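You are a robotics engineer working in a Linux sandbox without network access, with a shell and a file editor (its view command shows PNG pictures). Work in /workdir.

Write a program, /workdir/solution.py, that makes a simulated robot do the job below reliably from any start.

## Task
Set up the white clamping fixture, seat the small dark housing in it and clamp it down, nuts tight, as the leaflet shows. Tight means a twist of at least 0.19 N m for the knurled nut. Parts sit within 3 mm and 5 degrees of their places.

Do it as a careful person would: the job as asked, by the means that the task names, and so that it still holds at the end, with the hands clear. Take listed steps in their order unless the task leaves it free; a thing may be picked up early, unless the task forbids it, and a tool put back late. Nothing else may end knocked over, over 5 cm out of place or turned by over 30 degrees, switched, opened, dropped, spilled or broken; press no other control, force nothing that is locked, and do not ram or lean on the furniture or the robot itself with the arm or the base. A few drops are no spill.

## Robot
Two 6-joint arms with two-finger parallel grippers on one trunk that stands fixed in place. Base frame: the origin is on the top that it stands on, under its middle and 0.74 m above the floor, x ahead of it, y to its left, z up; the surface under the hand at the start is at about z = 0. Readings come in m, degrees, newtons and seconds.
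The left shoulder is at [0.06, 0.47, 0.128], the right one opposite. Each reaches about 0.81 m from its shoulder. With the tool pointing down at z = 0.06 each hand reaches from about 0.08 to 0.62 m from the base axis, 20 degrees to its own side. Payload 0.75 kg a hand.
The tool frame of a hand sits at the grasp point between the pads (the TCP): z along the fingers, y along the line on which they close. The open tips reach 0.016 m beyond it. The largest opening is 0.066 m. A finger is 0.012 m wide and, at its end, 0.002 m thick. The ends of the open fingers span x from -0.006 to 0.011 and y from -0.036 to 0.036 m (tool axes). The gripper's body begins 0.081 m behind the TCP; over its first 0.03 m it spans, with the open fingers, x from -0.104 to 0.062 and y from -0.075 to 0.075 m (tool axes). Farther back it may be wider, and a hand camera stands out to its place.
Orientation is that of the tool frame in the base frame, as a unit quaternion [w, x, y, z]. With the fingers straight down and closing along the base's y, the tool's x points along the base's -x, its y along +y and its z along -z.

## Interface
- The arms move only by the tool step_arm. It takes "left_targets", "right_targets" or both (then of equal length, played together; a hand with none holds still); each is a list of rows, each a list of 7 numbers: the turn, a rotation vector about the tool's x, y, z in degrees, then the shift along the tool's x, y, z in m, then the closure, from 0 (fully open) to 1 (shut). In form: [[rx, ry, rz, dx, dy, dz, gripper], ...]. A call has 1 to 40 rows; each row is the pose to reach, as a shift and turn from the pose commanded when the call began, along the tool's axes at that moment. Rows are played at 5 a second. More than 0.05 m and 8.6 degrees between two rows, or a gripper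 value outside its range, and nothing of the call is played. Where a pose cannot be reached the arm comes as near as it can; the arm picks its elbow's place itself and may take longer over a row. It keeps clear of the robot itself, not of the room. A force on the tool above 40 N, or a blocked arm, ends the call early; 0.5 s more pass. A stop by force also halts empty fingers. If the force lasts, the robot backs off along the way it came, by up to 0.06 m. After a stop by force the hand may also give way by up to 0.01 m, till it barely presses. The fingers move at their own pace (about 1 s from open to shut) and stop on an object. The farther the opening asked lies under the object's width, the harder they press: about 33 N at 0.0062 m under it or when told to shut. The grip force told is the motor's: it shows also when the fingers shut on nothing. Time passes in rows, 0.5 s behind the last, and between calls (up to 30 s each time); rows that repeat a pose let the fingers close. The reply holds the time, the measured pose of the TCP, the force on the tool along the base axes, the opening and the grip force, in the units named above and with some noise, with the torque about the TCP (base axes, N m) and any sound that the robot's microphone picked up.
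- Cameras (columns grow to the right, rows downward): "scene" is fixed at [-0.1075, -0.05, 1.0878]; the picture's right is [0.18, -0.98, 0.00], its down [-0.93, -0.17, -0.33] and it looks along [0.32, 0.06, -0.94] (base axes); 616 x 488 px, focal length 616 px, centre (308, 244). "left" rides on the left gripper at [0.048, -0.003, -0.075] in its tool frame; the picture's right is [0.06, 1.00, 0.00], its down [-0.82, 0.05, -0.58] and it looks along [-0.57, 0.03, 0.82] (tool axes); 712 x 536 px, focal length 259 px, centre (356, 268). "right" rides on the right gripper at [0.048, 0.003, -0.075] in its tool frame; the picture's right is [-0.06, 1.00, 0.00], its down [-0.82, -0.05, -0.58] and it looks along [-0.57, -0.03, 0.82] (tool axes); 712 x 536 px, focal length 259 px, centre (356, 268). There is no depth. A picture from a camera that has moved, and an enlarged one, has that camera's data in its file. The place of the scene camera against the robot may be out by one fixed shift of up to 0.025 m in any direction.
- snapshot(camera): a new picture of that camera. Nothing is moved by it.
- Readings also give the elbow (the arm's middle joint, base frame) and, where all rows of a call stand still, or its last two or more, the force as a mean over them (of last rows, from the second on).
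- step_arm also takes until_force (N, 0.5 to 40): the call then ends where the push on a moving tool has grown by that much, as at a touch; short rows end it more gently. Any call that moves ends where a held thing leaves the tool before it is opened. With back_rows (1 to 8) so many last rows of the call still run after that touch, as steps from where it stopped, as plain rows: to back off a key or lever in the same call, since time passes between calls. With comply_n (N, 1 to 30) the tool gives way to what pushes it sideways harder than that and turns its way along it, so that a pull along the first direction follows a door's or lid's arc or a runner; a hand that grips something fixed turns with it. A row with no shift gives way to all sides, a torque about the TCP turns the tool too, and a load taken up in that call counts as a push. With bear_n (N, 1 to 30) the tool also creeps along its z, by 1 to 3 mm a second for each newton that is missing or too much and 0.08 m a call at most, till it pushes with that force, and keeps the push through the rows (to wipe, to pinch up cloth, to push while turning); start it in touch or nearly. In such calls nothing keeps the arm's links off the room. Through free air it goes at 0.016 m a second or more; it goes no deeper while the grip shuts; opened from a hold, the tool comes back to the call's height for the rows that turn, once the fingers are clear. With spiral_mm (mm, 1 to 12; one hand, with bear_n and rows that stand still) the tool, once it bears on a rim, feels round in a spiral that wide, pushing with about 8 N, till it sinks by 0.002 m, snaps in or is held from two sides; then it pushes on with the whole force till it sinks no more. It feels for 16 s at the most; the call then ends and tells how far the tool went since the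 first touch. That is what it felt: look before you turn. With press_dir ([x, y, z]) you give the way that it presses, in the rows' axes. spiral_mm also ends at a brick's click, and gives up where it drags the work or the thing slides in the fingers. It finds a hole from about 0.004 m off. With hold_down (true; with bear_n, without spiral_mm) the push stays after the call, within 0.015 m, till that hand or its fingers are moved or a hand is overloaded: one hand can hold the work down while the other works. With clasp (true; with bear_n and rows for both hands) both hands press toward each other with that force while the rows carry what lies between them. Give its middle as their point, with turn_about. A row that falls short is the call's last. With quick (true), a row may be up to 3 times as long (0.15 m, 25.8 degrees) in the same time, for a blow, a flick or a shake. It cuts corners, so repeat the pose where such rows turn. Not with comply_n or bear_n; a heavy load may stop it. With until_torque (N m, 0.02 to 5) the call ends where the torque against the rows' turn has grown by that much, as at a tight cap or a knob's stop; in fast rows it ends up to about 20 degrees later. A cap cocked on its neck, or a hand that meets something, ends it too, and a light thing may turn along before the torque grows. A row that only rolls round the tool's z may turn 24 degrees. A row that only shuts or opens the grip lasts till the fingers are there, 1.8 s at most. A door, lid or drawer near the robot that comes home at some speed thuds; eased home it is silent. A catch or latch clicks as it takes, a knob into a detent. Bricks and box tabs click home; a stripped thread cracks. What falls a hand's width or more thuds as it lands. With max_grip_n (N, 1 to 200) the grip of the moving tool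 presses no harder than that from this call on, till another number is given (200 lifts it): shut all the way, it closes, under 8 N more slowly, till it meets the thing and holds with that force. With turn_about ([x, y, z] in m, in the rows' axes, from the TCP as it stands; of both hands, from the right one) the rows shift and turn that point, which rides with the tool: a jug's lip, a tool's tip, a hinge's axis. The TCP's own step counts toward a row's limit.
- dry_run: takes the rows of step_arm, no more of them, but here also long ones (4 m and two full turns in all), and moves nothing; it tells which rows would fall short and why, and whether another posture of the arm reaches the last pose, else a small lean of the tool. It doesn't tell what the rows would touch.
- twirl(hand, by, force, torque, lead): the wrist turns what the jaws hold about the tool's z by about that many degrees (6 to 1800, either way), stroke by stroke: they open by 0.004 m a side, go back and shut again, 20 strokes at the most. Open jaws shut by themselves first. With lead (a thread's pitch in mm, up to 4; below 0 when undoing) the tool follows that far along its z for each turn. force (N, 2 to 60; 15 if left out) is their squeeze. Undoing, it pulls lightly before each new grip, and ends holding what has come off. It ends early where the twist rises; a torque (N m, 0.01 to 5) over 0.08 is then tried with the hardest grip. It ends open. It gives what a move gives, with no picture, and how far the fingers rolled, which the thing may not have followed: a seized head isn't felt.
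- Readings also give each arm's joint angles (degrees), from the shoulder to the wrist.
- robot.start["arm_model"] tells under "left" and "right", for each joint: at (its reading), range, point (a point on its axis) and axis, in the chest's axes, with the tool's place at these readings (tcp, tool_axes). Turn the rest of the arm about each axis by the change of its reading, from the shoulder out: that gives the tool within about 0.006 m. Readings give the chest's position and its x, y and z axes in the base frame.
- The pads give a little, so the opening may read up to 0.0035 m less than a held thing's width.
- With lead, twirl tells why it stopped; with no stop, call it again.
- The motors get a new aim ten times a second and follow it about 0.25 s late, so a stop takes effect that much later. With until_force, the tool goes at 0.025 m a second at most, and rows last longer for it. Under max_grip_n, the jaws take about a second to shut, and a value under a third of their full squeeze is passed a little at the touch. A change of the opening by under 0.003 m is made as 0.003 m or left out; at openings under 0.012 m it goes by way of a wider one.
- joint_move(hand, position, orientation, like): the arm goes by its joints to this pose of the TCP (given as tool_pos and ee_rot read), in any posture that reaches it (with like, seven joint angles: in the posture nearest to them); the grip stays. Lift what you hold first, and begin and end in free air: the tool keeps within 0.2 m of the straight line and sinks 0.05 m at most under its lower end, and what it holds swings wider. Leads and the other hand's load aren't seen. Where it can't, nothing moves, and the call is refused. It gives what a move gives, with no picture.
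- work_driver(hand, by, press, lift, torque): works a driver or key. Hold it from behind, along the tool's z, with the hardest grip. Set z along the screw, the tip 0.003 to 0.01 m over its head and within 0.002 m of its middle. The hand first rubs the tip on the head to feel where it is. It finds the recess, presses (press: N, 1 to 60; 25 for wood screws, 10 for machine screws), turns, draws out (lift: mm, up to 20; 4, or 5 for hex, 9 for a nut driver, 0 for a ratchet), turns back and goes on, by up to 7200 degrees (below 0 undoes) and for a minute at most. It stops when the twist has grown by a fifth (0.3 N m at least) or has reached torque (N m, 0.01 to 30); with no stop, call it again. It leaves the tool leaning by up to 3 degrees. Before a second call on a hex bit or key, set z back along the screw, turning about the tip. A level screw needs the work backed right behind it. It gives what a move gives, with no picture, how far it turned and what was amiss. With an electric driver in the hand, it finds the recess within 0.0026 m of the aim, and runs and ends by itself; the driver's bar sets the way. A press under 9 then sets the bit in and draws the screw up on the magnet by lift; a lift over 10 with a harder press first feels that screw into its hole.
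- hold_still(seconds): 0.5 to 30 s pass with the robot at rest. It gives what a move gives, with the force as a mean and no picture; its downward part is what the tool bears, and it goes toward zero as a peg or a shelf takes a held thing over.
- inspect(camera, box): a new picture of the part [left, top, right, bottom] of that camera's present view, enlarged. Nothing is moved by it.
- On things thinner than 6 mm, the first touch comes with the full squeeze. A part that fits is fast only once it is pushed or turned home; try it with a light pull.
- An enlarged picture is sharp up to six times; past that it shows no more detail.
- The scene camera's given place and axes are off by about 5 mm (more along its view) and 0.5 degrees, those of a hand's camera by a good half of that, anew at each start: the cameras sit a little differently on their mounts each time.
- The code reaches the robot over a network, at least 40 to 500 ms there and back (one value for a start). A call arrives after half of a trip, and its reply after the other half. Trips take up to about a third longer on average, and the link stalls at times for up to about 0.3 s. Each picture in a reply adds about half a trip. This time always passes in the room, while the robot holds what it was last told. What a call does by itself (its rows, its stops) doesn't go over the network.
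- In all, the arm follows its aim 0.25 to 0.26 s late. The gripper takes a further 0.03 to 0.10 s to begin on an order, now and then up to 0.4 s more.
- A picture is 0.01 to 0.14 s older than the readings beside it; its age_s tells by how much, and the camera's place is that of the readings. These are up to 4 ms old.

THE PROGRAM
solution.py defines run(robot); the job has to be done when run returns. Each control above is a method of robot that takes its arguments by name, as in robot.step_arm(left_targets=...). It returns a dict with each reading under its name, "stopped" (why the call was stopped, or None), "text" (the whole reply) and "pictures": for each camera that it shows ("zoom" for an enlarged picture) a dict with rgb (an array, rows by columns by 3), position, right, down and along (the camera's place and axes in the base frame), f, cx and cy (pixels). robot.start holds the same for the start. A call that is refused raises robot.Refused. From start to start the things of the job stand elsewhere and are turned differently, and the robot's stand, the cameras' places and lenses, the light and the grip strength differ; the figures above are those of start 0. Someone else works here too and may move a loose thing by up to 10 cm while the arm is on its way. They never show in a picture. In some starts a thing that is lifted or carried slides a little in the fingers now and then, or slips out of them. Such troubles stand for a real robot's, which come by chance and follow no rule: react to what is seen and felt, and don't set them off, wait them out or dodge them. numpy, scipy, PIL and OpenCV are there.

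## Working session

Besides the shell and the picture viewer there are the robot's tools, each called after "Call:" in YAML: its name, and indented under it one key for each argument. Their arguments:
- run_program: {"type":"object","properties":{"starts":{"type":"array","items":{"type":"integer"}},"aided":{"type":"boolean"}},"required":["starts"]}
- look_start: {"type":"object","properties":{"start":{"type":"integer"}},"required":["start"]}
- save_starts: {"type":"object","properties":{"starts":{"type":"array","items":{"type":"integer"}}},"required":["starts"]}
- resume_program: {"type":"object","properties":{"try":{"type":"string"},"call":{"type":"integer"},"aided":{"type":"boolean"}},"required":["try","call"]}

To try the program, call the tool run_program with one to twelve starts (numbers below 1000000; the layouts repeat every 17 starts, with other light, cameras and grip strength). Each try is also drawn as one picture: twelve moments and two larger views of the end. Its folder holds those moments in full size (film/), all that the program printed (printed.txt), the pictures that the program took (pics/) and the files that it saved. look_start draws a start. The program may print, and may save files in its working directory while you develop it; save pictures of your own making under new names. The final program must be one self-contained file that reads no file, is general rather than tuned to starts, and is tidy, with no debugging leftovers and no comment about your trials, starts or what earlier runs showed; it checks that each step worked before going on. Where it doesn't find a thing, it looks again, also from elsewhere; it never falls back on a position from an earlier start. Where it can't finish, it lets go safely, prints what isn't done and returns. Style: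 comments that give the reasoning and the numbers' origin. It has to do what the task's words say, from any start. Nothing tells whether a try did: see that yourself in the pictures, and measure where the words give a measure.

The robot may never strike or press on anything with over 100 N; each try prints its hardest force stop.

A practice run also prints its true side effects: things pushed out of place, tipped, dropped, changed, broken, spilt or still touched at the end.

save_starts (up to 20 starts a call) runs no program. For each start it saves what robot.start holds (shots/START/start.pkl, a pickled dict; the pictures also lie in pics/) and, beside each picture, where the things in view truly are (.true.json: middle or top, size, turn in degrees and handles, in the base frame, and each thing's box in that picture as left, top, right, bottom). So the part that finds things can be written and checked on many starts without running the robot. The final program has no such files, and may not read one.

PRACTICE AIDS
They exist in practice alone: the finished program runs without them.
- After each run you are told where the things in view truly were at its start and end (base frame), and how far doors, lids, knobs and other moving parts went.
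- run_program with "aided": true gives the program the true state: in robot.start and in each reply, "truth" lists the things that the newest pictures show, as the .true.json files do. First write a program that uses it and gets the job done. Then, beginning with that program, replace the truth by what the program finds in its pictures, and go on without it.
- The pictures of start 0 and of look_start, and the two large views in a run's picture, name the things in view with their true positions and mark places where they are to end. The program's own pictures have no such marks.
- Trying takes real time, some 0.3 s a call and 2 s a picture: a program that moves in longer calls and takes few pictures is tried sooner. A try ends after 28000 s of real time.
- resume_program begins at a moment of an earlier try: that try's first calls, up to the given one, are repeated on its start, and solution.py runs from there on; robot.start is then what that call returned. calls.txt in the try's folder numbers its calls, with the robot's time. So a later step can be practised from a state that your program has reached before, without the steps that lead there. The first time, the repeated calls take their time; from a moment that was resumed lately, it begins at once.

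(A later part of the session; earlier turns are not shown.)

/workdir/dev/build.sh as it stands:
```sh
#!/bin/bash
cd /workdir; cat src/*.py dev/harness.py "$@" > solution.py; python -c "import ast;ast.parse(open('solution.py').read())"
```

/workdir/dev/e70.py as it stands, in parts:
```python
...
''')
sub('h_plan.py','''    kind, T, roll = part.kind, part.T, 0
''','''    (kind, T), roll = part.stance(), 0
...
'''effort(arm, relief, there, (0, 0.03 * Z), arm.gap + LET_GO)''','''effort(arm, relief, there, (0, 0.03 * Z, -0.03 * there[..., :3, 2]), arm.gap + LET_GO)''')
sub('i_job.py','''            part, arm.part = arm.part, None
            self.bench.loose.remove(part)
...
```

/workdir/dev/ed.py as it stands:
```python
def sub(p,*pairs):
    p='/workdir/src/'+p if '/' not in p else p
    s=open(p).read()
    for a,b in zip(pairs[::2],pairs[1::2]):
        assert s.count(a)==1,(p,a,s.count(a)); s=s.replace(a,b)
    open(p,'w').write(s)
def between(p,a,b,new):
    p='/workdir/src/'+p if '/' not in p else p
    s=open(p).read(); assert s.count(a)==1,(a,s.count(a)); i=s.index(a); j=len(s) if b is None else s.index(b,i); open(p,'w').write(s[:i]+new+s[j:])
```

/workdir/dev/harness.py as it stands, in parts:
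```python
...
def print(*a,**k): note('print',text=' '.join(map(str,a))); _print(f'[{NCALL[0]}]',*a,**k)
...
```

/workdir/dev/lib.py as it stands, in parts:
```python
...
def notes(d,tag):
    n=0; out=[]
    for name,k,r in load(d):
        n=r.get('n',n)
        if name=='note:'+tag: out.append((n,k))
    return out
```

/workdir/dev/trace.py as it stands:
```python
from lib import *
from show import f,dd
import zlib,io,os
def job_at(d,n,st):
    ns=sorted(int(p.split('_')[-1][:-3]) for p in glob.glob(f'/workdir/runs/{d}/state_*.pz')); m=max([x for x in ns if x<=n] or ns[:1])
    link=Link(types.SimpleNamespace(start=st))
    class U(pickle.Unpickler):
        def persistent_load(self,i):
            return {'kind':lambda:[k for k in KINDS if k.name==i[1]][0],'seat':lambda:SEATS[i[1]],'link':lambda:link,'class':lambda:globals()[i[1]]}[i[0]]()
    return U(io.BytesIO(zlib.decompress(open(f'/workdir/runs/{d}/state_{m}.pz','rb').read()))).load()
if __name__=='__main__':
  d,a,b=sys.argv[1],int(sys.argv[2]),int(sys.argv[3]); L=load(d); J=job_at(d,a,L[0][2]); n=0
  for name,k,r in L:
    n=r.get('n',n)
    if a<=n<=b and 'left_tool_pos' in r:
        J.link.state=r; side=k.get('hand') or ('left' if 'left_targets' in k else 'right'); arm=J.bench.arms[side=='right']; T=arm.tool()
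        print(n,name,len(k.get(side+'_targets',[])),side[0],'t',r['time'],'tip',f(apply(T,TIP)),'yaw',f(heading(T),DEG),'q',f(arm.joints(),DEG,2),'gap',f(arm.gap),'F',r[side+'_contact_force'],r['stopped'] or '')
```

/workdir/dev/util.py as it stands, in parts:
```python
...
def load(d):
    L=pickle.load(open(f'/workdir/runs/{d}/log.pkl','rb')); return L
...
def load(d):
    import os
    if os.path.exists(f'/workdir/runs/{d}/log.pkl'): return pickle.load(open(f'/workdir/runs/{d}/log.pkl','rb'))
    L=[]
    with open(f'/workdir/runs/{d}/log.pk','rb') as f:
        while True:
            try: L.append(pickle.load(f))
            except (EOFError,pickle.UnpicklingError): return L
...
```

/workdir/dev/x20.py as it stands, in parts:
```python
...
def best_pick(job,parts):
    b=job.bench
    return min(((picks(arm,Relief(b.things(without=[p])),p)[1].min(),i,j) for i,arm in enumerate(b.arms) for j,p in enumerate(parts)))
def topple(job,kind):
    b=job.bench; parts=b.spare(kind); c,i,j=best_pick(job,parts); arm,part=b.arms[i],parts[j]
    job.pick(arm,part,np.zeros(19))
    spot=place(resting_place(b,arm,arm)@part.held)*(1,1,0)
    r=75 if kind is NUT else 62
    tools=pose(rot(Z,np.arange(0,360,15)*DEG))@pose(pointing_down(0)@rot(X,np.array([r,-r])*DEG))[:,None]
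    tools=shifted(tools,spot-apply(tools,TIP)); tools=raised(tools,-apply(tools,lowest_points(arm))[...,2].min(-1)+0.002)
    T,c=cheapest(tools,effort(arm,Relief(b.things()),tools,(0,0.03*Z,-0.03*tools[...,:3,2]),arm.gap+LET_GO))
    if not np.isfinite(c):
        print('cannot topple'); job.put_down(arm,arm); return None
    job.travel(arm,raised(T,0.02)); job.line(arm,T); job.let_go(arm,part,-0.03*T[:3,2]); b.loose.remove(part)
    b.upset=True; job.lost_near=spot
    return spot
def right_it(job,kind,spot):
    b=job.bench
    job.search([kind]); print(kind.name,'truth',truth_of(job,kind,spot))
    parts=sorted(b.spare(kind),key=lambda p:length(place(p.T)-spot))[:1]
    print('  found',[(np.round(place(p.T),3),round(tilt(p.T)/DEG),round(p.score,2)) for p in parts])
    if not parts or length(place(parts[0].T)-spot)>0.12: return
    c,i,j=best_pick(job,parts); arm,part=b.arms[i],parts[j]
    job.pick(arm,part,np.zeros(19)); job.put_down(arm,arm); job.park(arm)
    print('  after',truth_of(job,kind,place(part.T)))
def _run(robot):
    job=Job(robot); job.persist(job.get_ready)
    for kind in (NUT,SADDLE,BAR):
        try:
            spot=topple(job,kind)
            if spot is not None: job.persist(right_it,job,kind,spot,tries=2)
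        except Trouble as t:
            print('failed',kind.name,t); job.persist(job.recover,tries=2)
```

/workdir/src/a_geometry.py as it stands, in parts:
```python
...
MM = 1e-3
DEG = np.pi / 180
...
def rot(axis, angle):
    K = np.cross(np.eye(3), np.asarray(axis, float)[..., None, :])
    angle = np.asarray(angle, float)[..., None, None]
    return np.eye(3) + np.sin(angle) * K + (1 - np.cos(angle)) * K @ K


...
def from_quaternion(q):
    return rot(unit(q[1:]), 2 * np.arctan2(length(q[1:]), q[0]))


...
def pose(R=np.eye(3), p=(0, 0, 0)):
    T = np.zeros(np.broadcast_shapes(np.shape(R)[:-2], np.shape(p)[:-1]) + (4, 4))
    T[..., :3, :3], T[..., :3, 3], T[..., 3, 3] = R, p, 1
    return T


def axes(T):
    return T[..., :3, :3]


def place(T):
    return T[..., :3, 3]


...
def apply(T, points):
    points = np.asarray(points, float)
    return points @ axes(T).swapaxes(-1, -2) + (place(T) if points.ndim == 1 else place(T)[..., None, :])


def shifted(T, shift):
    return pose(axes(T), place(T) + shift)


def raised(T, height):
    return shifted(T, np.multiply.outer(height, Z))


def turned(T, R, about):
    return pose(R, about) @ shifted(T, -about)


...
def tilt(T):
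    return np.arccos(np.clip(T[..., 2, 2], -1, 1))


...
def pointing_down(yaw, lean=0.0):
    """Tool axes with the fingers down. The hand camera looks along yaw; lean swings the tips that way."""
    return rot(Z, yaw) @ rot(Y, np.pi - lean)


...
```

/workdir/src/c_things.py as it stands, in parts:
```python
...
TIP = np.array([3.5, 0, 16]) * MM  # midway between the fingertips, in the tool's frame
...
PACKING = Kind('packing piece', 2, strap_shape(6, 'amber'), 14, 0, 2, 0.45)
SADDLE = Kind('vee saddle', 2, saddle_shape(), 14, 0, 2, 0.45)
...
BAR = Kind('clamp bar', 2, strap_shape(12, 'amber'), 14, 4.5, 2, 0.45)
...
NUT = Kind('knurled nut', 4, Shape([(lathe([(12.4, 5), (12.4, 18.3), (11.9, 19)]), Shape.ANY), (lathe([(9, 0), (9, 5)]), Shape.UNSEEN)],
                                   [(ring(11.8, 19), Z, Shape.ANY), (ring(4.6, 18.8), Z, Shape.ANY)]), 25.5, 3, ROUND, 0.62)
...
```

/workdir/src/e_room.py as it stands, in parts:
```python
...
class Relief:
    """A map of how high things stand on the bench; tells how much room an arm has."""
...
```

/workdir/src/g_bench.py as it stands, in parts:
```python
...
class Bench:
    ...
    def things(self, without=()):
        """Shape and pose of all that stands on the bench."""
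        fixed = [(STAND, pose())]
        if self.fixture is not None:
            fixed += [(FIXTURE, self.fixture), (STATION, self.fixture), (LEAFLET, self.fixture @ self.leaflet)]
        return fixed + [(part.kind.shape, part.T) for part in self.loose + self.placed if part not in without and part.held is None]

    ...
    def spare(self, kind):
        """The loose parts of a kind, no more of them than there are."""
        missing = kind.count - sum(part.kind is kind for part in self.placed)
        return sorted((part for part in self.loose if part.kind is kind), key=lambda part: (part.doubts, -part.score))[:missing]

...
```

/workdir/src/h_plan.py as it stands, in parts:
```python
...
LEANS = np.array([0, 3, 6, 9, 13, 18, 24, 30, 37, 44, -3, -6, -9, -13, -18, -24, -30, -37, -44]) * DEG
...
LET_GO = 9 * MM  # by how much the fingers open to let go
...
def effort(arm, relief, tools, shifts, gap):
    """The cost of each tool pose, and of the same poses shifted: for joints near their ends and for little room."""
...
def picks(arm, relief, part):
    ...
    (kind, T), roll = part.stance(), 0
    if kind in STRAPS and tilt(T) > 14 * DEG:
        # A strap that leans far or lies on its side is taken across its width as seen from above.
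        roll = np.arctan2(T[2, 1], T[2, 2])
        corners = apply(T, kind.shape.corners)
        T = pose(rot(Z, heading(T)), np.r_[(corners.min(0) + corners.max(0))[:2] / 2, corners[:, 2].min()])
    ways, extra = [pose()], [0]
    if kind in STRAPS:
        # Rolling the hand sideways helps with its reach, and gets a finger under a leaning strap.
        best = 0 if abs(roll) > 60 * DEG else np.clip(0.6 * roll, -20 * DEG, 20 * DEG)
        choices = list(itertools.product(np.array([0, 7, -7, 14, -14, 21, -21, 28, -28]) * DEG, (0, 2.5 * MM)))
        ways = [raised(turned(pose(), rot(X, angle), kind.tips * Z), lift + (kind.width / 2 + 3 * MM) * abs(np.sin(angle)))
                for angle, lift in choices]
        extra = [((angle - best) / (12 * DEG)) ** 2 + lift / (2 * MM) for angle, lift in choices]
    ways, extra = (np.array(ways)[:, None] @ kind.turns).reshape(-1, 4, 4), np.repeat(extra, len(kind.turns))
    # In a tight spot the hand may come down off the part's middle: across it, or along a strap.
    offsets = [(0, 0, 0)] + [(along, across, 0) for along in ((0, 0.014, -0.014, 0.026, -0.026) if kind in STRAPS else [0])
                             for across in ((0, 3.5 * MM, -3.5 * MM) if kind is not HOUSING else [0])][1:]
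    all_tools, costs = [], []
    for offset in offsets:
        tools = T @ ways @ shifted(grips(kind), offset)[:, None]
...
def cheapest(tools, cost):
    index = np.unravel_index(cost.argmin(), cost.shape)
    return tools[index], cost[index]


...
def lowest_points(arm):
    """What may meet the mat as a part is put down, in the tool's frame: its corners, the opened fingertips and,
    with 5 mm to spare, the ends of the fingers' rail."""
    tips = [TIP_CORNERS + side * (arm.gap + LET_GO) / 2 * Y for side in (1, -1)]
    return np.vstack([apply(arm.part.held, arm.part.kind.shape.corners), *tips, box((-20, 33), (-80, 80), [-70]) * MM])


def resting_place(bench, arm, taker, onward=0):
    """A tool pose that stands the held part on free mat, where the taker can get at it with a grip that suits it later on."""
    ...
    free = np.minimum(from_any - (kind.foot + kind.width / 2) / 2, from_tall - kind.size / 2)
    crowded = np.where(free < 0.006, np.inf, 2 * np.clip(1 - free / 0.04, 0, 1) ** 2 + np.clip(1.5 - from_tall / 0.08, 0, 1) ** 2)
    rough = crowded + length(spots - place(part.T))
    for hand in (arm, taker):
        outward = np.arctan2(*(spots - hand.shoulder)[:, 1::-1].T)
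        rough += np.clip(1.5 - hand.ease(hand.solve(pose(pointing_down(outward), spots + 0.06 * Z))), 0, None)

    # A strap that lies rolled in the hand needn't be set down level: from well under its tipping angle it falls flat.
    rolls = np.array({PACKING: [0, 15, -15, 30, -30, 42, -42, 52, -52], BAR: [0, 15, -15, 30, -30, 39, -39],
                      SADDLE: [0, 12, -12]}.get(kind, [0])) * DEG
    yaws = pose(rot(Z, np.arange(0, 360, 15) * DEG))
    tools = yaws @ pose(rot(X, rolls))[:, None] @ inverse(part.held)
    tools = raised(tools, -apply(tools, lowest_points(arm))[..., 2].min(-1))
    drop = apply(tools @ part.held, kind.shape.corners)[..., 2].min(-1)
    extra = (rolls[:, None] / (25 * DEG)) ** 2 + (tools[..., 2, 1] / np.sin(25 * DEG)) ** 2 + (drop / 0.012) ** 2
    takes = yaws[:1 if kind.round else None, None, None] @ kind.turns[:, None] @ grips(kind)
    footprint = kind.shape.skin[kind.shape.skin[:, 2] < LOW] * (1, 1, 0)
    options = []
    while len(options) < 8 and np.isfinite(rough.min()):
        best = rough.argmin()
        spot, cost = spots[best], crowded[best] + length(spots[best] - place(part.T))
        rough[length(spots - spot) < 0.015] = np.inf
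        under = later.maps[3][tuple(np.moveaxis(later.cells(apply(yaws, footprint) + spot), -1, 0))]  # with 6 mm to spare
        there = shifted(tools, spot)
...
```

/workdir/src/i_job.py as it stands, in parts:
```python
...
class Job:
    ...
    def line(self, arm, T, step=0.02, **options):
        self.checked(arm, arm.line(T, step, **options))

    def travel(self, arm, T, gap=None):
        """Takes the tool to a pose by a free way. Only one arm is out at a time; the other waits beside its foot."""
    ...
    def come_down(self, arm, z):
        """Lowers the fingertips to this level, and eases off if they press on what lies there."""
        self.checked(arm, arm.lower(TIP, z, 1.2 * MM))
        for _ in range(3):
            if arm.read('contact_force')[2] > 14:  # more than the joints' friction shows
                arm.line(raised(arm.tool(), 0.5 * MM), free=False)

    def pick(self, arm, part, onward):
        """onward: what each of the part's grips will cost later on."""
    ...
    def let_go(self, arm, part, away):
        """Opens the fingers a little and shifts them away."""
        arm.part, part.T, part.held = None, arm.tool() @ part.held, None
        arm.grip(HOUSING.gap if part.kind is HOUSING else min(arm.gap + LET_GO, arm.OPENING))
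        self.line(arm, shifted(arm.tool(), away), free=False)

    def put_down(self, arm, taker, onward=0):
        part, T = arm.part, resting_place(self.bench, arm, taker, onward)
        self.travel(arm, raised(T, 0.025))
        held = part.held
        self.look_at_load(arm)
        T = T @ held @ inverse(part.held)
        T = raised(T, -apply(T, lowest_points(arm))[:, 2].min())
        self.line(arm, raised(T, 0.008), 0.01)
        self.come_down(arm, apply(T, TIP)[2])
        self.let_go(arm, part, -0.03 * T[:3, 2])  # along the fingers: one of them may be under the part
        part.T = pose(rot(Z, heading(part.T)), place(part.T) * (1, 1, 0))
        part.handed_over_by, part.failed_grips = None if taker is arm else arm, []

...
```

Call:
run_program:
  starts: [0,2,5,10]
  aided: true

```text
start 0: the program ran to its end; ended at 289 s after 136 calls; force stops 0; side effects: none; picture: runs/024_start0/film.png
truly, at the start (base frame, m): locating cup middle [0.271, 0.327, 0.015], turned 95.0 degrees; nose pad middle [0.4, 0.095, 0.024], turned -90.0 degrees; small axle housing middle [0.309, -0.322, 0.068], turned 0.0 degrees; brass packing piece middle [0.189, -0.07, 0.003], turned -98.0 degrees; vee saddle middle [0.077, 0.241, 0.012], turned 179.0 degrees; clamp bar middle [0.449, -0.327, 0.006], turned 39.0 degrees; brass packing piece middle [0.273, 0.108, 0.008], turned -107.0 degrees; vee saddle middle [0.184, 0.217, 0.012], turned 9.0 degrees; clamp bar middle [0.122, -0.142, 0.006], turned -57.0 degrees; thick washer middle [0.066, -0.043, 0.003], turned -148.0 degrees; thick washer middle [0.167, 0.138, 0.003], turned -97.0 degrees; thick washer middle [0.226, -0.017, 0.003], turned -70.0 degrees; thick washer middle [0.129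, 0.008, 0.003], turned -179.0 degrees; knurled nut middle [0.409, -0.057, 0.01], turned 175.0 degrees; knurled nut middle [0.08, 0.026, 0.01], turned -115.0 degrees; knurled nut middle [0.176, -0.374, 0.01], turned -140.0 degrees
truly, at the end (base frame, m): locating cup middle [0.271, 0.328, 0.015], turned 94.0 degrees; nose pad middle [0.4, 0.095, 0.024], turned -90.0 degrees; small axle housing middle [0.309, -0.322, 0.068], turned 0.0 degrees; brass packing piece middle [0.189, -0.07, 0.003], turned -98.0 degrees; vee saddle middle [0.077, 0.241, 0.012], turned 179.0 degrees; clamp bar middle [0.495, -0.414, 0.006], turned 76.0 degrees; brass packing piece middle [0.273, 0.108, 0.008], turned -107.0 degrees; vee saddle middle [0.216, 0.253, 0.012], turned 61.0 degrees; clamp bar middle [0.122, -0.142, 0.006], turned -57.0 degrees; thick washer middle [0.066, -0.043, 0.003], turned -148.0 degrees; thick washer middle [0.167, 0.138, 0.003], turned -97.0 degrees; thick washer middle [0.226, -0.017, 0.003], turned -70.0 degrees; thick washer middle [0.129, 0.008, 0.003], turned -179.0 degrees; knurled nut middle [0.409, -0.057, 0.01], turned 175.0 degrees; knurled nut middle [0.08, 0.026, 0.01], turned -115.0 degrees; knurled nut middle [0.176, -0.374, 0.01], turned -140.0 degrees
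[50] cannot topple
[79] vee saddle truth [([0.247, 0.278, 0.012], 76.0, 0)]
[79]   found [(array([0.252, 0.276, 0.   ]), 0, np.float64(0.56))]
[97]   after [([0.216, 0.253, 0.012], 61.0, 0)]
[120] clamp bar truth [([0.496, -0.415, 0.006], 73.0, 0)]
[120]   found [(array([ 0.492, -0.421,  0.   ]), 0, np.float64(0.59))]
[136]   after [([0.495, -0.414, 0.006], 76.0, 0)]

start 2: the program ran to its end; ended at 323 s after 164 calls; force stops 0; side effects: none; picture: runs/024_start2/film.png
truly, at the start (base frame, m): locating cup middle [0.206, -0.048, 0.015], turned -134.0 degrees; nose pad middle [0.45, 0.095, 0.024], turned -90.0 degrees; small axle housing middle [0.359, -0.322, 0.068], turned 0.0 degrees; brass packing piece middle [0.374, 0.005, 0.007], turned -80.0 degrees; vee saddle middle [0.1, 0.056, 0.012], turned -26.0 degrees; clamp bar middle [0.171, -0.312, 0.006], turned -151.0 degrees; brass packing piece middle [0.372, 0.083, 0.01], turned -91.0 degrees; vee saddle middle [0.346, 0.195, 0.012], turned 172.0 degrees; clamp bar middle [0.246, -0.437, 0.006], turned -25.0 degrees; thick washer middle [0.486, 0.168, 0.003], turned 76.0 degrees; thick washer middle [0.086, -0.017, 0.003], turned -130.0 degrees; thick washer middle [0.231, -0.288, 0.003], turned -65.0 degrees; thick washer middle [0.154, 0.13, 0.003], turned 19.0 degrees; knurled nut middle [0.229, 0.201, 0.01], turned -18.0 degrees; knurled nut middle [0.257, -0.119, 0.01], turned 177.0 degrees; knurled nut middle [0.272, 0.124, 0.01], turned -98.0 degrees
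truly, at the end (base frame, m): locating cup middle [0.206, -0.048, 0.015], turned -134.0 degrees; nose pad middle [0.45, 0.095, 0.024], turned -90.0 degrees; small axle housing middle [0.359, -0.322, 0.068], turned 0.0 degrees; brass packing piece middle [0.374, 0.005, 0.007], turned -80.0 degrees; vee saddle middle [0.1, 0.056, 0.012], turned -26.0 degrees; clamp bar middle [0.152, -0.301, 0.006], turned -135.0 degrees; brass packing piece middle [0.372, 0.083, 0.01], turned -91.0 degrees; vee saddle middle [0.344, 0.222, 0.012], turned -166.0 degrees; clamp bar middle [0.246, -0.437, 0.006], turned -25.0 degrees; thick washer middle [0.486, 0.168, 0.003], turned 76.0 degrees; thick washer middle [0.086, -0.017, 0.003], turned -130.0 degrees; thick washer middle [0.231, -0.288, 0.003], turned -65.0 degrees; thick washer middle [0.154, 0.13, 0.003], turned 19.0 degrees; knurled nut middle [0.467, 0.318, 0.012], turned -87.0 degrees; knurled nut middle [0.257, -0.119, 0.01], turned 177.0 degrees; knurled nut middle [0.274, 0.121, 0.01], turned -103.0 degrees
[64] knurled nut truth [([0.272, 0.124, 0.01], -98.0, 0)]
[64]   found [(array([0.27 , 0.123, 0.   ]), 0, np.float64(0.76))]
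[85]   after [([0.274, 0.121, 0.01], -103.0, 0)]
[107] vee saddle truth [([0.342, 0.226, 0.007], 102.0, 90)]
[107]   found [(array([0.339, 0.237, 0.008]), 91, np.float64(0.51))]
[124]   after [([0.344, 0.222, 0.012], -166.0, 0)]
[147] clamp bar truth [([0.147, -0.3, 0.006], -137.0, 0)]
[147]   found [(array([ 0.144, -0.301,  0.   ]), 0, np.float64(0.76))]
[164]   after [([0.152, -0.301, 0.006], -135.0, 0)]

start 5: the program ran to its end; ended at 294 s after 136 calls; force stops 0; side effects: none; picture: runs/024_start5/film.png
truly, at the start (base frame, m): locating cup middle [0.224, 0.228, 0.015], turned -108.0 degrees; nose pad middle [0.45, 0.145, 0.024], turned -90.0 degrees; small axle housing middle [0.359, -0.272, 0.068], turned 0.0 degrees; brass packing piece middle [0.352, 0.077, 0.011], turned -80.0 degrees; vee saddle middle [0.43, 0.245, 0.012], turned -89.0 degrees; clamp bar middle [0.121, -0.285, 0.006], turned -106.0 degrees; brass packing piece middle [0.345, 0.159, 0.007], turned -85.0 degrees; vee saddle middle [0.153, 0.127, 0.012], turned -139.0 degrees; clamp bar middle [0.248, -0.107, 0.006], turned -169.0 degrees; thick washer middle [0.24, 0.054, 0.003], turned 94.0 degrees; thick washer middle [0.313, 0.293, 0.003], turned 9.0 degrees; thick washer middle [0.234, -0.021, 0.003], turned 64.0 degrees; thick washer middle [0.187, 0.34, 0.003], turned 0.0 degrees; knurled nut middle [0.117, -0.175, 0.01], turned 75.0 degrees; knurled nut middle [0.476, -0.181, 0.01], turned 152.0 degrees; knurled nut middle [0.496, -0.088, 0.01], turned 42.0 degrees
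truly, at the end (base frame, m): locating cup middle [0.224, 0.228, 0.015], turned -108.0 degrees; nose pad middle [0.45, 0.145, 0.024], turned -90.0 degrees; small axle housing middle [0.359, -0.272, 0.068], turned 0.0 degrees; brass packing piece middle [0.352, 0.077, 0.011], turned -80.0 degrees; vee saddle middle [0.428, 0.244, 0.012], turned -75.0 degrees; clamp bar middle [0.121, -0.285, 0.006], turned -106.0 degrees; brass packing piece middle [0.345, 0.159, 0.007], turned -85.0 degrees; vee saddle middle [0.153, 0.127, 0.012], turned -139.0 degrees; clamp bar middle [0.208, -0.131, 0.006], turned -165.0 degrees; thick washer middle [0.24, 0.054, 0.003], turned 94.0 degrees; thick washer middle [0.313, 0.293, 0.003], turned 9.0 degrees; thick washer middle [0.234, -0.021, 0.003], turned 64.0 degrees; thick washer middle [0.187, 0.34, 0.003], turned 0.0 degrees; knurled nut middle [0.117, -0.175, 0.01], turned 75.0 degrees; knurled nut middle [0.476, -0.181, 0.01], turned 152.0 degrees; knurled nut middle [0.496, -0.088, 0.01], turned 42.0 degrees
[80] knurled nut truth []
[80]   found [(array([ 0.394, -0.252,  0.012]), 90, np.float32(0.12))]
[105] vee saddle truth [([0.41, 0.24, 0.007], 14.0, 90)]
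[105]   found [(array([0.426, 0.24 , 0.008]), 91, np.float64(0.57))]
[122]   after [([0.428, 0.244, 0.012], -75.0, 0)]
[130] cannot topple

start 10: the program ran to its end; ended at 247 s after 100 calls; force stops 0; side effects: none; picture: runs/024_start10/film.png
truly, at the start (base frame, m): locating cup middle [0.063, -0.165, 0.015], turned -72.0 degrees; nose pad middle [0.45, -0.005, 0.024], turned -90.0 degrees; small axle housing middle [0.359, -0.422, 0.068], turned 0.0 degrees; brass packing piece middle [0.248, -0.055, 0.003], turned -72.0 degrees; vee saddle middle [0.209, -0.159, 0.012], turned -2.0 degrees; clamp bar middle [0.226, -0.527, 0.006], turned -135.0 degrees; brass packing piece middle [0.298, 0.012, 0.003], turned -82.0 degrees; vee saddle middle [0.468, -0.16, 0.012], turned 12.0 degrees; clamp bar middle [0.474, -0.309, 0.006], turned 49.0 degrees; thick washer middle [0.379, 0.067, 0.003], turned 87.0 degrees; thick washer middle [0.218, 0.046, 0.003], turned -20.0 degrees; thick washer middle [0.334, 0.098, 0.003], turned 127.0 degrees; thick washer middle [0.164, -0.282, 0.003], turned 20.0 degrees; knurled nut middle [0.139, 0.055, 0.01], turned 52.0 degrees; knurled nut middle [0.162, -0.107, 0.01], turned 11.0 degrees; knurled nut middle [0.243, -0.242, 0.01], turned -51.0 degrees
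truly, at the end (base frame, m): locating cup middle [0.063, -0.165, 0.015], turned -72.0 degrees; nose pad middle [0.45, -0.005, 0.024], turned -90.0 degrees; small axle housing middle [0.359, -0.422, 0.068], turned 0.0 degrees; brass packing piece middle [0.248, -0.055, 0.003], turned -72.0 degrees; vee saddle middle [0.283, -0.215, 0.012], turned 12.0 degrees; clamp bar middle [0.235, -0.138, 0.007], turned -87.0 degrees; brass packing piece middle [0.298, 0.012, 0.003], turned -82.0 degrees; vee saddle middle [0.468, -0.16, 0.012], turned 12.0 degrees; clamp bar middle [0.474, -0.309, 0.006], turned 49.0 degrees; thick washer middle [0.379, 0.067, 0.003], turned 87.0 degrees; thick washer middle [0.218, 0.046, 0.003], turned -20.0 degrees; thick washer middle [0.334, 0.098, 0.003], turned 127.0 degrees; thick washer middle [0.164, -0.282, 0.003], turned 20.0 degrees; knurled nut middle [0.139, 0.055, 0.01], turned 52.0 degrees; knurled nut middle [0.162, -0.107, 0.01], turned 11.0 degrees; knurled nut middle [0.215, -0.246, 0.01], turned -50.0 degrees
[49] cannot topple
[58] failed vee saddle the vee saddle is not where it was seen
[83] clamp bar truth [([0.206, -0.346, 0.007], 59.0, 90)]
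[83]   found [(array([ 0.197, -0.354,  0.008]), 92, np.float64(0.84))]
[100]   after [([0.235, -0.138, 0.007], -87.0, 90)]
```

```bash
cd /workdir/dev; python show.py 024_start10 83 100 pick grip load lower | cut -c1-220; python trace.py 024_start10 83 100 | cut -c1-220
```

```text
85 pick clamp bar moved (2.7,-1.1,0.0)(0.9,-0.2,0.3) at (198,-355,9) slant 3
88 lower short=-0.14 F=1.1
89 grip clamp bar off (-0.8,0.8,-0.1)(0.8,0.1,-0.7) gap 11.5 F 33.1 [-0.8, -0.1, 0.2]
92 load clamp bar change (-1.4,-1.3,-0.2)(0.1,0.1,0.4) sup 0.98 gap 11.4
94 load clamp bar change (-0.7,0.4,-0.0)(-0.0,-0.0,0.0) sup 0.95 gap 11.4
96 lower short=-0.212 F=-1.1
Traceback (most recent call last):
  File "/workdir/dev/trace.py", line 12, in <module>
    d,a,b=sys.argv[1],int(sys.argv[2]),int(sys.argv[3]); L=load(d); J=job_at(d,a,L[0][2]); n=0
                                                                      ~~~~~~^^^^^^^^^^^^^
  File "/workdir/dev/trace.py", line 5, in job_at
    ns=sorted(int(p.split('_')[-1][:-3]) for p in glob.glob(f'/workdir/runs/{d}/state_*.pz')); m=max([x for x in ns if x<=n] or ns[:1])
                                                                                                 ~~~^^^^^^^^^^^^^^^^^^^^^^^^^^^^^^^^^^^
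ValueError: max() iterable argument is empty
```

```bash
cd /workdir/dev; python - <<'EOF'
from lib import *
L=load('024_start10')
for n,k,r in L:
    if 91<=r.get('n',0)<=100:
        print(r['n'],n,end=' ')
        if 'right_tool_pos' in r and n=='step_arm':
            s='left' if 'left_targets' in k else 'right'; R=from_quaternion(r[s+'_ee_rot'])
            print(s,r[s+'_tool_pos'],'slant',round(180-np.arccos(R[2,2])/DEG),'roll',round(np.arcsin(R[2,1])/DEG),'xz',round(np.arcsin(R[2,0])/DEG),r[s+'_finger_gap'],r[s+'_contact_force'],end=' ')
        print([(t['centre'],t['yaw'],t['tilt']) for t in r.get('truth',[]) if 'bar' in t['name'] and t['centre'][0]<0.3])
for n,k in notes('024_start10','load')[-2:]: print(k['after'])
EOF
ls ../runs/024_start10/film | head -20
```

```text
91 step_arm right [0.1981, -0.3387, 0.0488] slant 2 roll -2 xz 1 0.0114 [0.4, 0.1, -1.0] [([0.206, -0.346, 0.036], -123.0, 89)]
92 inspect [([0.206, -0.346, 0.036], -122.0, 89)]
93 step_arm right [0.2273, -0.1163, 0.036] slant 47 roll -47 xz 1 0.0114 [-1.7, -3.4, -2.2] [([0.233, -0.128, 0.035], -90.0, 140)]
94 inspect [([0.233, -0.128, 0.036], -90.0, 140)]
95 step_arm right [0.2297, -0.1153, 0.0195] slant 48 roll -48 xz 1 0.0114 [0.7, -0.1, 0.0] [([0.235, -0.127, 0.019], -90.0, 141)]
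96 step_arm right [0.2295, -0.1156, 0.0111] slant 48 roll -48 xz 1 0.0114 [-0.9, -1.8, -1.1] [([0.235, -0.128, 0.011], -90.0, 141)]
97 step_arm right [0.2294, -0.1161, 0.0121] slant 48 roll -48 xz 1 0.0203 [0.7, -1.8, -0.2] [([0.235, -0.138, 0.007], -87.0, 90)]
98 step_arm right [0.2331, -0.0915, 0.0331] slant 47 roll -47 xz 1 0.0204 [-0.1, -1.1, 0.2] [([0.235, -0.138, 0.007], -87.0, 90)]
99 step_arm right [0.2899, -0.5144, 0.2805] slant 4 roll 3 xz -3 0.0204 [0.5, -0.1, 1.0] [([0.235, -0.138, 0.007], -87.0, 90)]
100 snapshot [([0.235, -0.138, 0.007], -87.0, 90)]
[[-0.999  0.052 -0.004  0.002]
 [ 0.004  0.008 -1.     0.006]
 [-0.052 -0.999 -0.008  0.013]
 [ 0.     0.     0.     1.   ]]
[[-0.999  0.045 -0.004  0.002]
 [ 0.004 -0.005 -1.     0.006]
 [-0.045 -0.999  0.004  0.013]
 [ 0.     0.     0.     1.   ]]
00_0s.png
01_18s.png
02_28s.png
03_54s.png
04_77s.png
05_99s.png
06_114s.png
07_139s.png
08_167s.png
09_199s.png
10_231s.png
11_247s.png
```

```bash
cd /workdir/dev; cat > e74.py <<'EOF'
from ed import *
sub('h_plan.py','''        # Rolling the hand sideways helps with its reach, and gets a finger under a leaning strap.
        best = 0 if abs(roll) > 60 * DEG else np.clip(0.6 * roll, -20 * DEG, 20 * DEG)
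        choices = list(itertools.product(np.array([0, 7, -7, 14, -14, 21, -21, 28, -28]) * DEG, (0, 2.5 * MM)))
        ways = [raised(turned(pose(), rot(X, angle), kind.tips * Z), lift + (kind.width / 2 + 3 * MM) * abs(np.sin(angle)))
''','''        # Rolling the hand sideways helps with its reach, and gets a finger under a leaning strap. One that stands
        # on edge is held high up, so that it can be tipped over its lower edge.
        best, high = (0, 6 * MM - kind.tips) if abs(roll) > 60 * DEG else (np.clip(0.6 * roll, -20 * DEG, 20 * DEG), 0)
        choices = list(itertools.product(np.array([0, 7, -7, 14, -14, 21, -21, 28, -28]) * DEG, (0, 2.5 * MM)))
        ways = [raised(turned(pose(), rot(X, angle), kind.tips * Z), lift + max(high, (kind.width / 2 + 3 * MM) * abs(np.sin(angle))))
''',
'''    drop = apply(tools @ part.held, kind.shape.corners)[..., 2].min(-1)
    extra = (rolls[:, None] / (25 * DEG)) ** 2 + (tools[..., 2, 1] / np.sin(25 * DEG)) ** 2 + (drop / 0.012) ** 2
''','''    drop = apply(tools @ part.held, kind.shape.corners)[..., 2].min(-1)
    extra = (rolls[:, None] / (25 * DEG)) ** 2 + (tools[..., 2, 1] / np.sin(25 * DEG)) ** 2 + (drop / 0.005) ** 2
''','BAR: [0, 15, -15, 30, -30, 39, -39]','BAR: [0, 15, -15, 30, -30, 37, -37]')
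sub('i_job.py','''        self.come_down(arm, apply(T, TIP)[2])
        self.let_go(''','''        # From a rolled hand it would slide down the lower finger and tumble, so it is pressed on the mat first.
        self.come_down(arm, apply(T, TIP)[2] - 6 * MM * abs(T[2, 1]))
        self.let_go(''')
EOF
python e74.py; python - <<'EOF'
from ed import *
between('/workdir/dev/x20.py','def topple(','def right_it','''def topple(job,kind):
    b=job.bench; parts=b.spare(kind); c,i,j=best_pick(job,parts); arm,part=b.arms[i],parts[j]
    job.pick(arm,part,np.where(np.abs(LEANS)>40*DEG,0,20.) if kind is NUT else np.zeros(19))
    if kind is NUT:
        up=axes(part.held)@Z; R=rot(Y,np.pi/2*np.sign(up[0]))
        part.held=turned(part.held,R,apply(part.held,0.011*Z)); part.held=part.held@pose(p=-0.002*Z)
        T=resting_place(b,arm,arm); spot=place(T@part.held)*(1,1,0)
    else:
        spot=place(resting_place(b,arm,arm)@part.held)*(1,1,0)
        tools=pose(rot(Z,np.arange(0,360,15)*DEG))@pose(pointing_down(0)@rot(X,np.array([58,-58])*DEG))[:,None]
        tools=shifted(tools,spot-apply(tools,TIP)); tools=raised(tools,-apply(tools,lowest_points(arm))[...,2].min(-1))
        T,c=cheapest(tools,effort(arm,Relief(b.things()),tools,(0,0.03*Z,-0.03*tools[...,:3,2]),arm.gap+LET_GO))
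        if not np.isfinite(c):
            print('cannot topple'); job.put_down(arm,arm); return None
    job.travel(arm,raised(T,0.02)); job.line(arm,raised(T,0.006)); job.come_down(arm,apply(T,TIP)[2]-0.006*abs(T[2,1])); job.let_go(arm,part,-0.03*T[:3,2]); b.loose.remove(part)
    b.upset=True; job.lost_near=spot
    return spot
''')
sub('/workdir/dev/x20.py','''    for kind in (NUT,SADDLE,BAR):
        try:
            spot=topple(job,kind)
''','''    for kind in (NUT,BAR,PACKING):
        try:
            edge=[p for p in job.bench.spare(kind) if p.T[2,3]>0.005 and abs(tilt(p.T)-np.pi/2)<0.4]
            spot=place(edge[0].T) if edge else topple(job,kind)
''')
EOF
./build.sh dev/x20.py
```

```text
(no output)
```

Call:
run_program:
  starts: [2,3,5,8,12]
  aided: true

```text
start 2: the program ran to its end; ended at 387 s after 180 calls; force stops 0; side effects: none; picture: runs/025_start2/film.png
truly, at the start (base frame, m): locating cup middle [0.206, -0.048, 0.015], turned -134.0 degrees; nose pad middle [0.45, 0.095, 0.024], turned -90.0 degrees; small axle housing middle [0.359, -0.322, 0.068], turned 0.0 degrees; brass packing piece middle [0.374, 0.005, 0.007], turned -80.0 degrees; vee saddle middle [0.1, 0.056, 0.012], turned -26.0 degrees; clamp bar middle [0.171, -0.312, 0.006], turned -151.0 degrees; brass packing piece middle [0.372, 0.083, 0.01], turned -91.0 degrees; vee saddle middle [0.346, 0.195, 0.012], turned 172.0 degrees; clamp bar middle [0.246, -0.437, 0.006], turned -25.0 degrees; thick washer middle [0.486, 0.168, 0.003], turned 76.0 degrees; thick washer middle [0.086, -0.017, 0.003], turned -130.0 degrees; thick washer middle [0.231, -0.288, 0.003], turned -65.0 degrees; thick washer middle [0.154, 0.13, 0.003], turned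 19.0 degrees; knurled nut middle [0.229, 0.201, 0.01], turned -18.0 degrees; knurled nut middle [0.257, -0.119, 0.01], turned 177.0 degrees; knurled nut middle [0.272, 0.124, 0.01], turned -98.0 degrees
truly, at the end (base frame, m): locating cup middle [0.206, -0.048, 0.015], turned -134.0 degrees; nose pad middle [0.45, 0.095, 0.024], turned -90.0 degrees; small axle housing middle [0.359, -0.322, 0.068], turned 0.0 degrees; brass packing piece middle [0.374, 0.005, 0.007], turned -80.0 degrees; vee saddle middle [0.1, 0.056, 0.012], turned -26.0 degrees; clamp bar middle [0.152, -0.302, 0.006], turned -135.0 degrees; brass packing piece middle [0.253, 0.054, 0.003], turned -135.0 degrees; vee saddle middle [0.346, 0.195, 0.012], turned 172.0 degrees; clamp bar middle [0.246, -0.437, 0.006], turned -25.0 degrees; thick washer middle [0.486, 0.168, 0.003], turned 76.0 degrees; thick washer middle [0.086, -0.017, 0.003], turned -130.0 degrees; thick washer middle [0.231, -0.288, 0.003], turned -65.0 degrees; thick washer middle [0.154, 0.13, 0.003], turned 19.0 degrees; knurled nut middle [0.239, 0.2, 0.012], turned 163.0 degrees; knurled nut middle [0.257, -0.119, 0.01], turned 177.0 degrees; knurled nut middle [0.272, 0.124, 0.01], turned -98.0 degrees
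[68] knurled nut truth [([0.239, 0.2, 0.012], 163.0, 90)]
[68]   found [(array([0.234, 0.19 , 0.012]), 90, np.float32(0.14))]
[73] Trying again: the knurled nut is not where it was seen.
[85] knurled nut truth [([0.239, 0.2, 0.012], 163.0, 90)]
[85]   found [(array([0.234, 0.19 , 0.012]), 90, np.float64(0.14))]
[90] failed knurled nut the knurled nut is not where it was seen
[117] clamp bar truth [([0.159, -0.324, 0.006], -140.0, 0)]
[117]   found [(array([ 0.156, -0.324,  0.   ]), 0, np.float64(0.73))]
[134]   after [([0.152, -0.302, 0.006], -135.0, 0)]
[161] packing piece truth [([0.259, 0.05, 0.003], -140.0, 0)]
[161]   found [(array([0.257, 0.049, 0.   ]), 0, np.float64(0.72))]
[180]   after [([0.253, 0.054, 0.003], -135.0, 0)]

start 3: the program ran to its end; ended at 341 s after 162 calls; force stops 0; side effects: none; picture: runs/025_start3/film.png
truly, at the start (base frame, m): locating cup middle [0.174, 0.196, 0.015], turned 34.0 degrees; nose pad middle [0.45, 0.195, 0.024], turned -90.0 degrees; small axle housing middle [0.374, -0.298, 0.06], turned -34.0 degrees; brass packing piece middle [0.342, 0.136, 0.011], turned -75.0 degrees; vee saddle middle [0.23, -0.028, 0.012], turned -122.0 degrees; clamp bar middle [0.173, 0.095, 0.006], turned 141.0 degrees; brass packing piece middle [0.325, 0.226, 0.003], turned -68.0 degrees; vee saddle middle [0.112, 0.291, 0.012], turned 19.0 degrees; clamp bar middle [0.245, -0.11, 0.006], turned -98.0 degrees; thick washer middle [0.376, 0.282, 0.003], turned 111.0 degrees; thick washer middle [0.499, 0.297, 0.003], turned -152.0 degrees; thick washer middle [0.387, 0.077, 0.003], turned 4.0 degrees; thick washer middle [0.429, 0.307, 0.003], turned -132.0 degrees; knurled nut middle [0.229, -0.204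, 0.01], turned 18.0 degrees; knurled nut middle [0.179, -0.18, 0.01], turned 179.0 degrees; knurled nut middle [0.212, -0.316, 0.01], turned 67.0 degrees
truly, at the end (base frame, m): locating cup middle [0.174, 0.196, 0.015], turned 34.0 degrees; nose pad middle [0.45, 0.195, 0.024], turned -90.0 degrees; small axle housing middle [0.374, -0.298, 0.06], turned -34.0 degrees; brass packing piece middle [0.263, 0.14, 0.003], turned 75.0 degrees; vee saddle middle [0.23, -0.028, 0.012], turned -122.0 degrees; clamp bar middle [0.173, 0.095, 0.006], turned 141.0 degrees; brass packing piece middle [0.325, 0.226, 0.003], turned -68.0 degrees; vee saddle middle [0.112, 0.291, 0.012], turned 19.0 degrees; clamp bar middle [0.211, -0.11, 0.006], turned -75.0 degrees; thick washer middle [0.376, 0.282, 0.003], turned 111.0 degrees; thick washer middle [0.499, 0.297, 0.003], turned -152.0 degrees; thick washer middle [0.387, 0.077, 0.003], turned 4.0 degrees; thick washer middle [0.429, 0.307, 0.003], turned -132.0 degrees; knurled nut middle [0.229, -0.204, 0.01], turned 18.0 degrees; knurled nut middle [0.179, -0.18, 0.01], turned 179.0 degrees; knurled nut middle [0.169, -0.254, 0.01], turned -81.0 degrees
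[65] knurled nut truth [([0.177, -0.279, 0.012], 28.0, 90)]
[65]   found [(array([ 0.172, -0.267,  0.012]), 90, np.float32(0.14))]
[81]   after [([0.169, -0.254, 0.01], -81.0, 0)]
[105] clamp bar truth [([0.21, -0.108, 0.006], -76.0, 0)]
[105]   found [(array([ 0.209, -0.106,  0.   ]), 0, np.float64(0.69))]
[121]   after [([0.211, -0.11, 0.006], -75.0, 0)]
[145] packing piece truth [([0.261, 0.138, 0.003], 75.0, 0)]
[145]   found [(array([0.259, 0.14 , 0.   ]), 0, np.float64(0.7))]
[162]   after [([0.263, 0.14, 0.003], 75.0, 0)]

start 5: the program ran to its end; ended at 243 s after 121 calls; force stops 0; side effects: none; picture: runs/025_start5/film.png
truly, at the start (base frame, m): locating cup middle [0.224, 0.228, 0.015], turned -108.0 degrees; nose pad middle [0.45, 0.145, 0.024], turned -90.0 degrees; small axle housing middle [0.359, -0.272, 0.068], turned 0.0 degrees; brass packing piece middle [0.352, 0.077, 0.011], turned -80.0 degrees; vee saddle middle [0.43, 0.245, 0.012], turned -89.0 degrees; clamp bar middle [0.121, -0.285, 0.006], turned -106.0 degrees; brass packing piece middle [0.345, 0.159, 0.007], turned -85.0 degrees; vee saddle middle [0.153, 0.127, 0.012], turned -139.0 degrees; clamp bar middle [0.248, -0.107, 0.006], turned -169.0 degrees; thick washer middle [0.24, 0.054, 0.003], turned 94.0 degrees; thick washer middle [0.313, 0.293, 0.003], turned 9.0 degrees; thick washer middle [0.234, -0.021, 0.003], turned 64.0 degrees; thick washer middle [0.187, 0.34, 0.003], turned 0.0 degrees; knurled nut middle [0.117, -0.175, 0.01], turned 75.0 degrees; knurled nut middle [0.476, -0.181, 0.01], turned 152.0 degrees; knurled nut middle [0.496, -0.088, 0.01], turned 42.0 degrees
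truly, at the end (base frame, m): locating cup middle [0.224, 0.228, 0.015], turned -108.0 degrees; nose pad middle [0.45, 0.145, 0.024], turned -90.0 degrees; small axle housing middle [0.359, -0.272, 0.068], turned 0.0 degrees; brass packing piece middle [0.352, 0.077, 0.011], turned -80.0 degrees; vee saddle middle [0.43, 0.245, 0.012], turned -89.0 degrees; clamp bar middle [0.121, -0.285, 0.006], turned -106.0 degrees; brass packing piece middle [0.325, 0.213, 0.003], turned 89.0 degrees; vee saddle middle [0.153, 0.127, 0.012], turned -139.0 degrees; clamp bar middle [0.208, -0.11, 0.006], turned -165.0 degrees; thick washer middle [0.24, 0.054, 0.003], turned 94.0 degrees; thick washer middle [0.313, 0.293, 0.003], turned 9.0 degrees; thick washer middle [0.234, -0.021, 0.003], turned 64.0 degrees; thick washer middle [0.187, 0.34, 0.003], turned 0.0 degrees; knurled nut middle [0.117, -0.175, 0.01], turned 75.0 degrees; knurled nut middle [0.476, -0.181, 0.01], turned 152.0 degrees; knurled nut middle [0.496, -0.088, 0.01], turned 42.0 degrees
[65] knurled nut truth []
[65]   found [(array([ 0.189, -0.343,  0.012]), 90, np.float32(0.14))]
[67] Trying again: the right hand can not get at the nut on its side.
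[79] knurled nut truth []
[79]   found [(array([ 0.205, -0.36 ,  0.012]), 90, 1)]
[79] failed knurled nut the left hand can not get at the nut on its side
[88] cannot topple
[105] packing piece truth [([0.345, 0.159, 0.007], -85.0, 90)]
[105]   found [(array([0.348, 0.154, 0.009]), 88, np.float64(0.4))]
[121]   after [([0.325, 0.213, 0.003], 89.0, 180)]

start 8: the program ran to its end; ended at 327 s after 145 calls; force stops 0; side effects: none; picture: runs/025_start8/film.png
truly, at the start (base frame, m): locating cup middle [0.478, -0.053, 0.015], turned -18.0 degrees; nose pad middle [0.45, 0.095, 0.024], turned -90.0 degrees; small axle housing middle [0.359, -0.322, 0.068], turned 0.0 degrees; brass packing piece middle [0.227, 0.014, 0.003], turned -83.0 degrees; vee saddle middle [0.389, 0.166, 0.012], turned 81.0 degrees; clamp bar middle [0.22, -0.309, 0.006], turned -168.0 degrees; brass packing piece middle [0.35, 0.002, 0.007], turned -95.0 degrees; vee saddle middle [0.289, 0.35, 0.012], turned 179.0 degrees; clamp bar middle [0.136, -0.168, 0.006], turned 141.0 degrees; thick washer middle [0.259, -0.143, 0.003], turned -168.0 degrees; thick washer middle [0.275, 0.083, 0.003], turned -81.0 degrees; thick washer middle [0.503, -0.146, 0.003], turned -97.0 degrees; thick washer middle [0.29, 0.235, 0.003], turned 41.0 degrees; knurled nut middle [0.267, 0.17, 0.01], turned 127.0 degrees; knurled nut middle [0.481, -0.233, 0.01], turned -43.0 degrees; knurled nut middle [0.208, -0.122, 0.01], turned 149.0 degrees
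truly, at the end (base frame, m): locating cup middle [0.478, -0.053, 0.015], turned -18.0 degrees; nose pad middle [0.45, 0.095, 0.024], turned -90.0 degrees; small axle housing middle [0.359, -0.322, 0.068], turned 0.0 degrees; brass packing piece middle [0.252, 0.008, 0.003], turned -90.0 degrees; vee saddle middle [0.389, 0.166, 0.012], turned 81.0 degrees; brass packing piece middle [0.35, 0.002, 0.007], turned -95.0 degrees; vee saddle middle [0.289, 0.35, 0.012], turned 179.0 degrees; clamp bar middle [0.173, -0.201, 0.006], turned 90.0 degrees; thick washer middle [0.259, -0.143, 0.003], turned -168.0 degrees; thick washer middle [0.275, 0.083, 0.003], turned -81.0 degrees; thick washer middle [0.503, -0.146, 0.003], turned -97.0 degrees; thick washer middle [0.29, 0.235, 0.003], turned 41.0 degrees; knurled nut middle [0.286, 0.163, 0.01], turned -177.0 degrees; knurled nut middle [0.481, -0.233, 0.01], turned -43.0 degrees; knurled nut middle [0.208, -0.12, 0.01], turned 149.0 degrees; knurled nut middle [0.256, -0.071, 0.01], turned -12.0 degrees
[65] knurled nut truth [([0.281, 0.169, 0.012], 170.0, 90)]
[65]   found [(array([0.286, 0.182, 0.012]), 90, np.float32(0.14))]
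[85]   after [([0.286, 0.163, 0.01], -177.0, 0)]
[110] clamp bar truth [([0.172, -0.198, 0.006], 85.0, 0)]
[110]   found [(array([ 0.179, -0.195,  0.   ]), 0, np.float64(0.71))]
[129]   after [([0.173, -0.201, 0.006], 90.0, 0)]
[138] cannot topple

start 12: the program ran to its end; ended at 129 s after 55 calls; force stops 0; side effects: fx nut2 is still touched; picture: runs/025_start12/film.png
truly, at the start (base frame, m): locating cup middle [0.455, 0.301, 0.015], turned -94.0 degrees; nose pad middle [0.45, 0.195, 0.024], turned -90.0 degrees; small axle housing middle [0.359, -0.222, 0.068], turned 0.0 degrees; brass packing piece middle [0.297, 0.111, 0.003], turned -109.0 degrees; vee saddle middle [0.172, 0.032, 0.012], turned 23.0 degrees; clamp bar middle [0.157, -0.161, 0.006], turned 30.0 degrees; brass packing piece middle [0.277, 0.18, 0.003], turned -63.0 degrees; vee saddle middle [0.292, 0.291, 0.012], turned 119.0 degrees; clamp bar middle [0.116, -0.258, 0.006], turned 135.0 degrees; thick washer middle [0.212, 0.205, 0.003], turned 91.0 degrees; thick washer middle [0.113, 0.009, 0.003], turned 128.0 degrees; thick washer middle [0.15, 0.31, 0.003], turned 157.0 degrees; thick washer middle [0.414, 0.37, 0.003], turned 51.0 degrees; knurled nut middle [0.04, 0.203, 0.01], turned -78.0 degrees; knurled nut middle [0.238, -0.153, 0.01], turned -140.0 degrees; knurled nut middle [0.267, -0.033, 0.01], turned 12.0 degrees
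truly, at the end (base frame, m): locating cup middle [0.455, 0.301, 0.015], turned -94.0 degrees; nose pad middle [0.45, 0.195, 0.024], turned -90.0 degrees; small axle housing middle [0.359, -0.222, 0.068], turned 0.0 degrees; brass packing piece middle [0.297, 0.111, 0.003], turned -109.0 degrees; vee saddle middle [0.172, 0.032, 0.012], turned 23.0 degrees; clamp bar middle [0.157, -0.161, 0.006], turned 30.0 degrees; brass packing piece middle [0.277, 0.18, 0.003], turned -63.0 degrees; vee saddle middle [0.292, 0.291, 0.012], turned 119.0 degrees; clamp bar middle [0.116, -0.258, 0.006], turned 135.0 degrees; thick washer middle [0.212, 0.205, 0.003], turned 91.0 degrees; thick washer middle [0.113, 0.009, 0.003], turned 128.0 degrees; thick washer middle [0.15, 0.31, 0.003], turned 157.0 degrees; thick washer middle [0.414, 0.37, 0.003], turned 51.0 degrees; knurled nut middle [0.04, 0.203, 0.01], turned -78.0 degrees; knurled nut middle [0.238, -0.153, 0.01], turned -140.0 degrees; knurled nut middle [0.267, -0.031, 0.089], turned 11.0 degrees
[53] failed knurled nut no place to put the knurled nut down
[54] Trying again: no place to put the knurled nut down.
[55] t down

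During handling of the above exception, another exception occurred:

Traceback (most recent call last):
  File "solution.py", line 2121, in run
    try: _run(robot)
         ~~~~^^^^^^^
  File "solution.py", line 2169, in _run
    print('failed',kind.name,t); job.persist(job.recover,tries=2)
                                 ~~~~~~~~~~~^^^^^^^^^^^^^^^^^^^^^
  File "solution.py", line 2035, in persist
    self.recover()
    ~~~~~~~~~~~~^^
  File "solution.py", line 2029, in recover
    self.put_down(arm, arm)
    ~~~~~~~~~~~~~^^^^^^^^^^
  File "solution.py", line 1790, in put_down
    part, T = arm.part, resting_place(self.bench, arm, taker, onward)
                        ~~~~~~~~~~~~~^^^^^^^^^^^^^^^^^^^^^^^^^^^^^^^^
  File "solution.py", line 1560, in resting_place
    raise Trouble(f'no place to put the {kind.name} down')
<run_path>.Trouble: no place to put the knurled nut down
```

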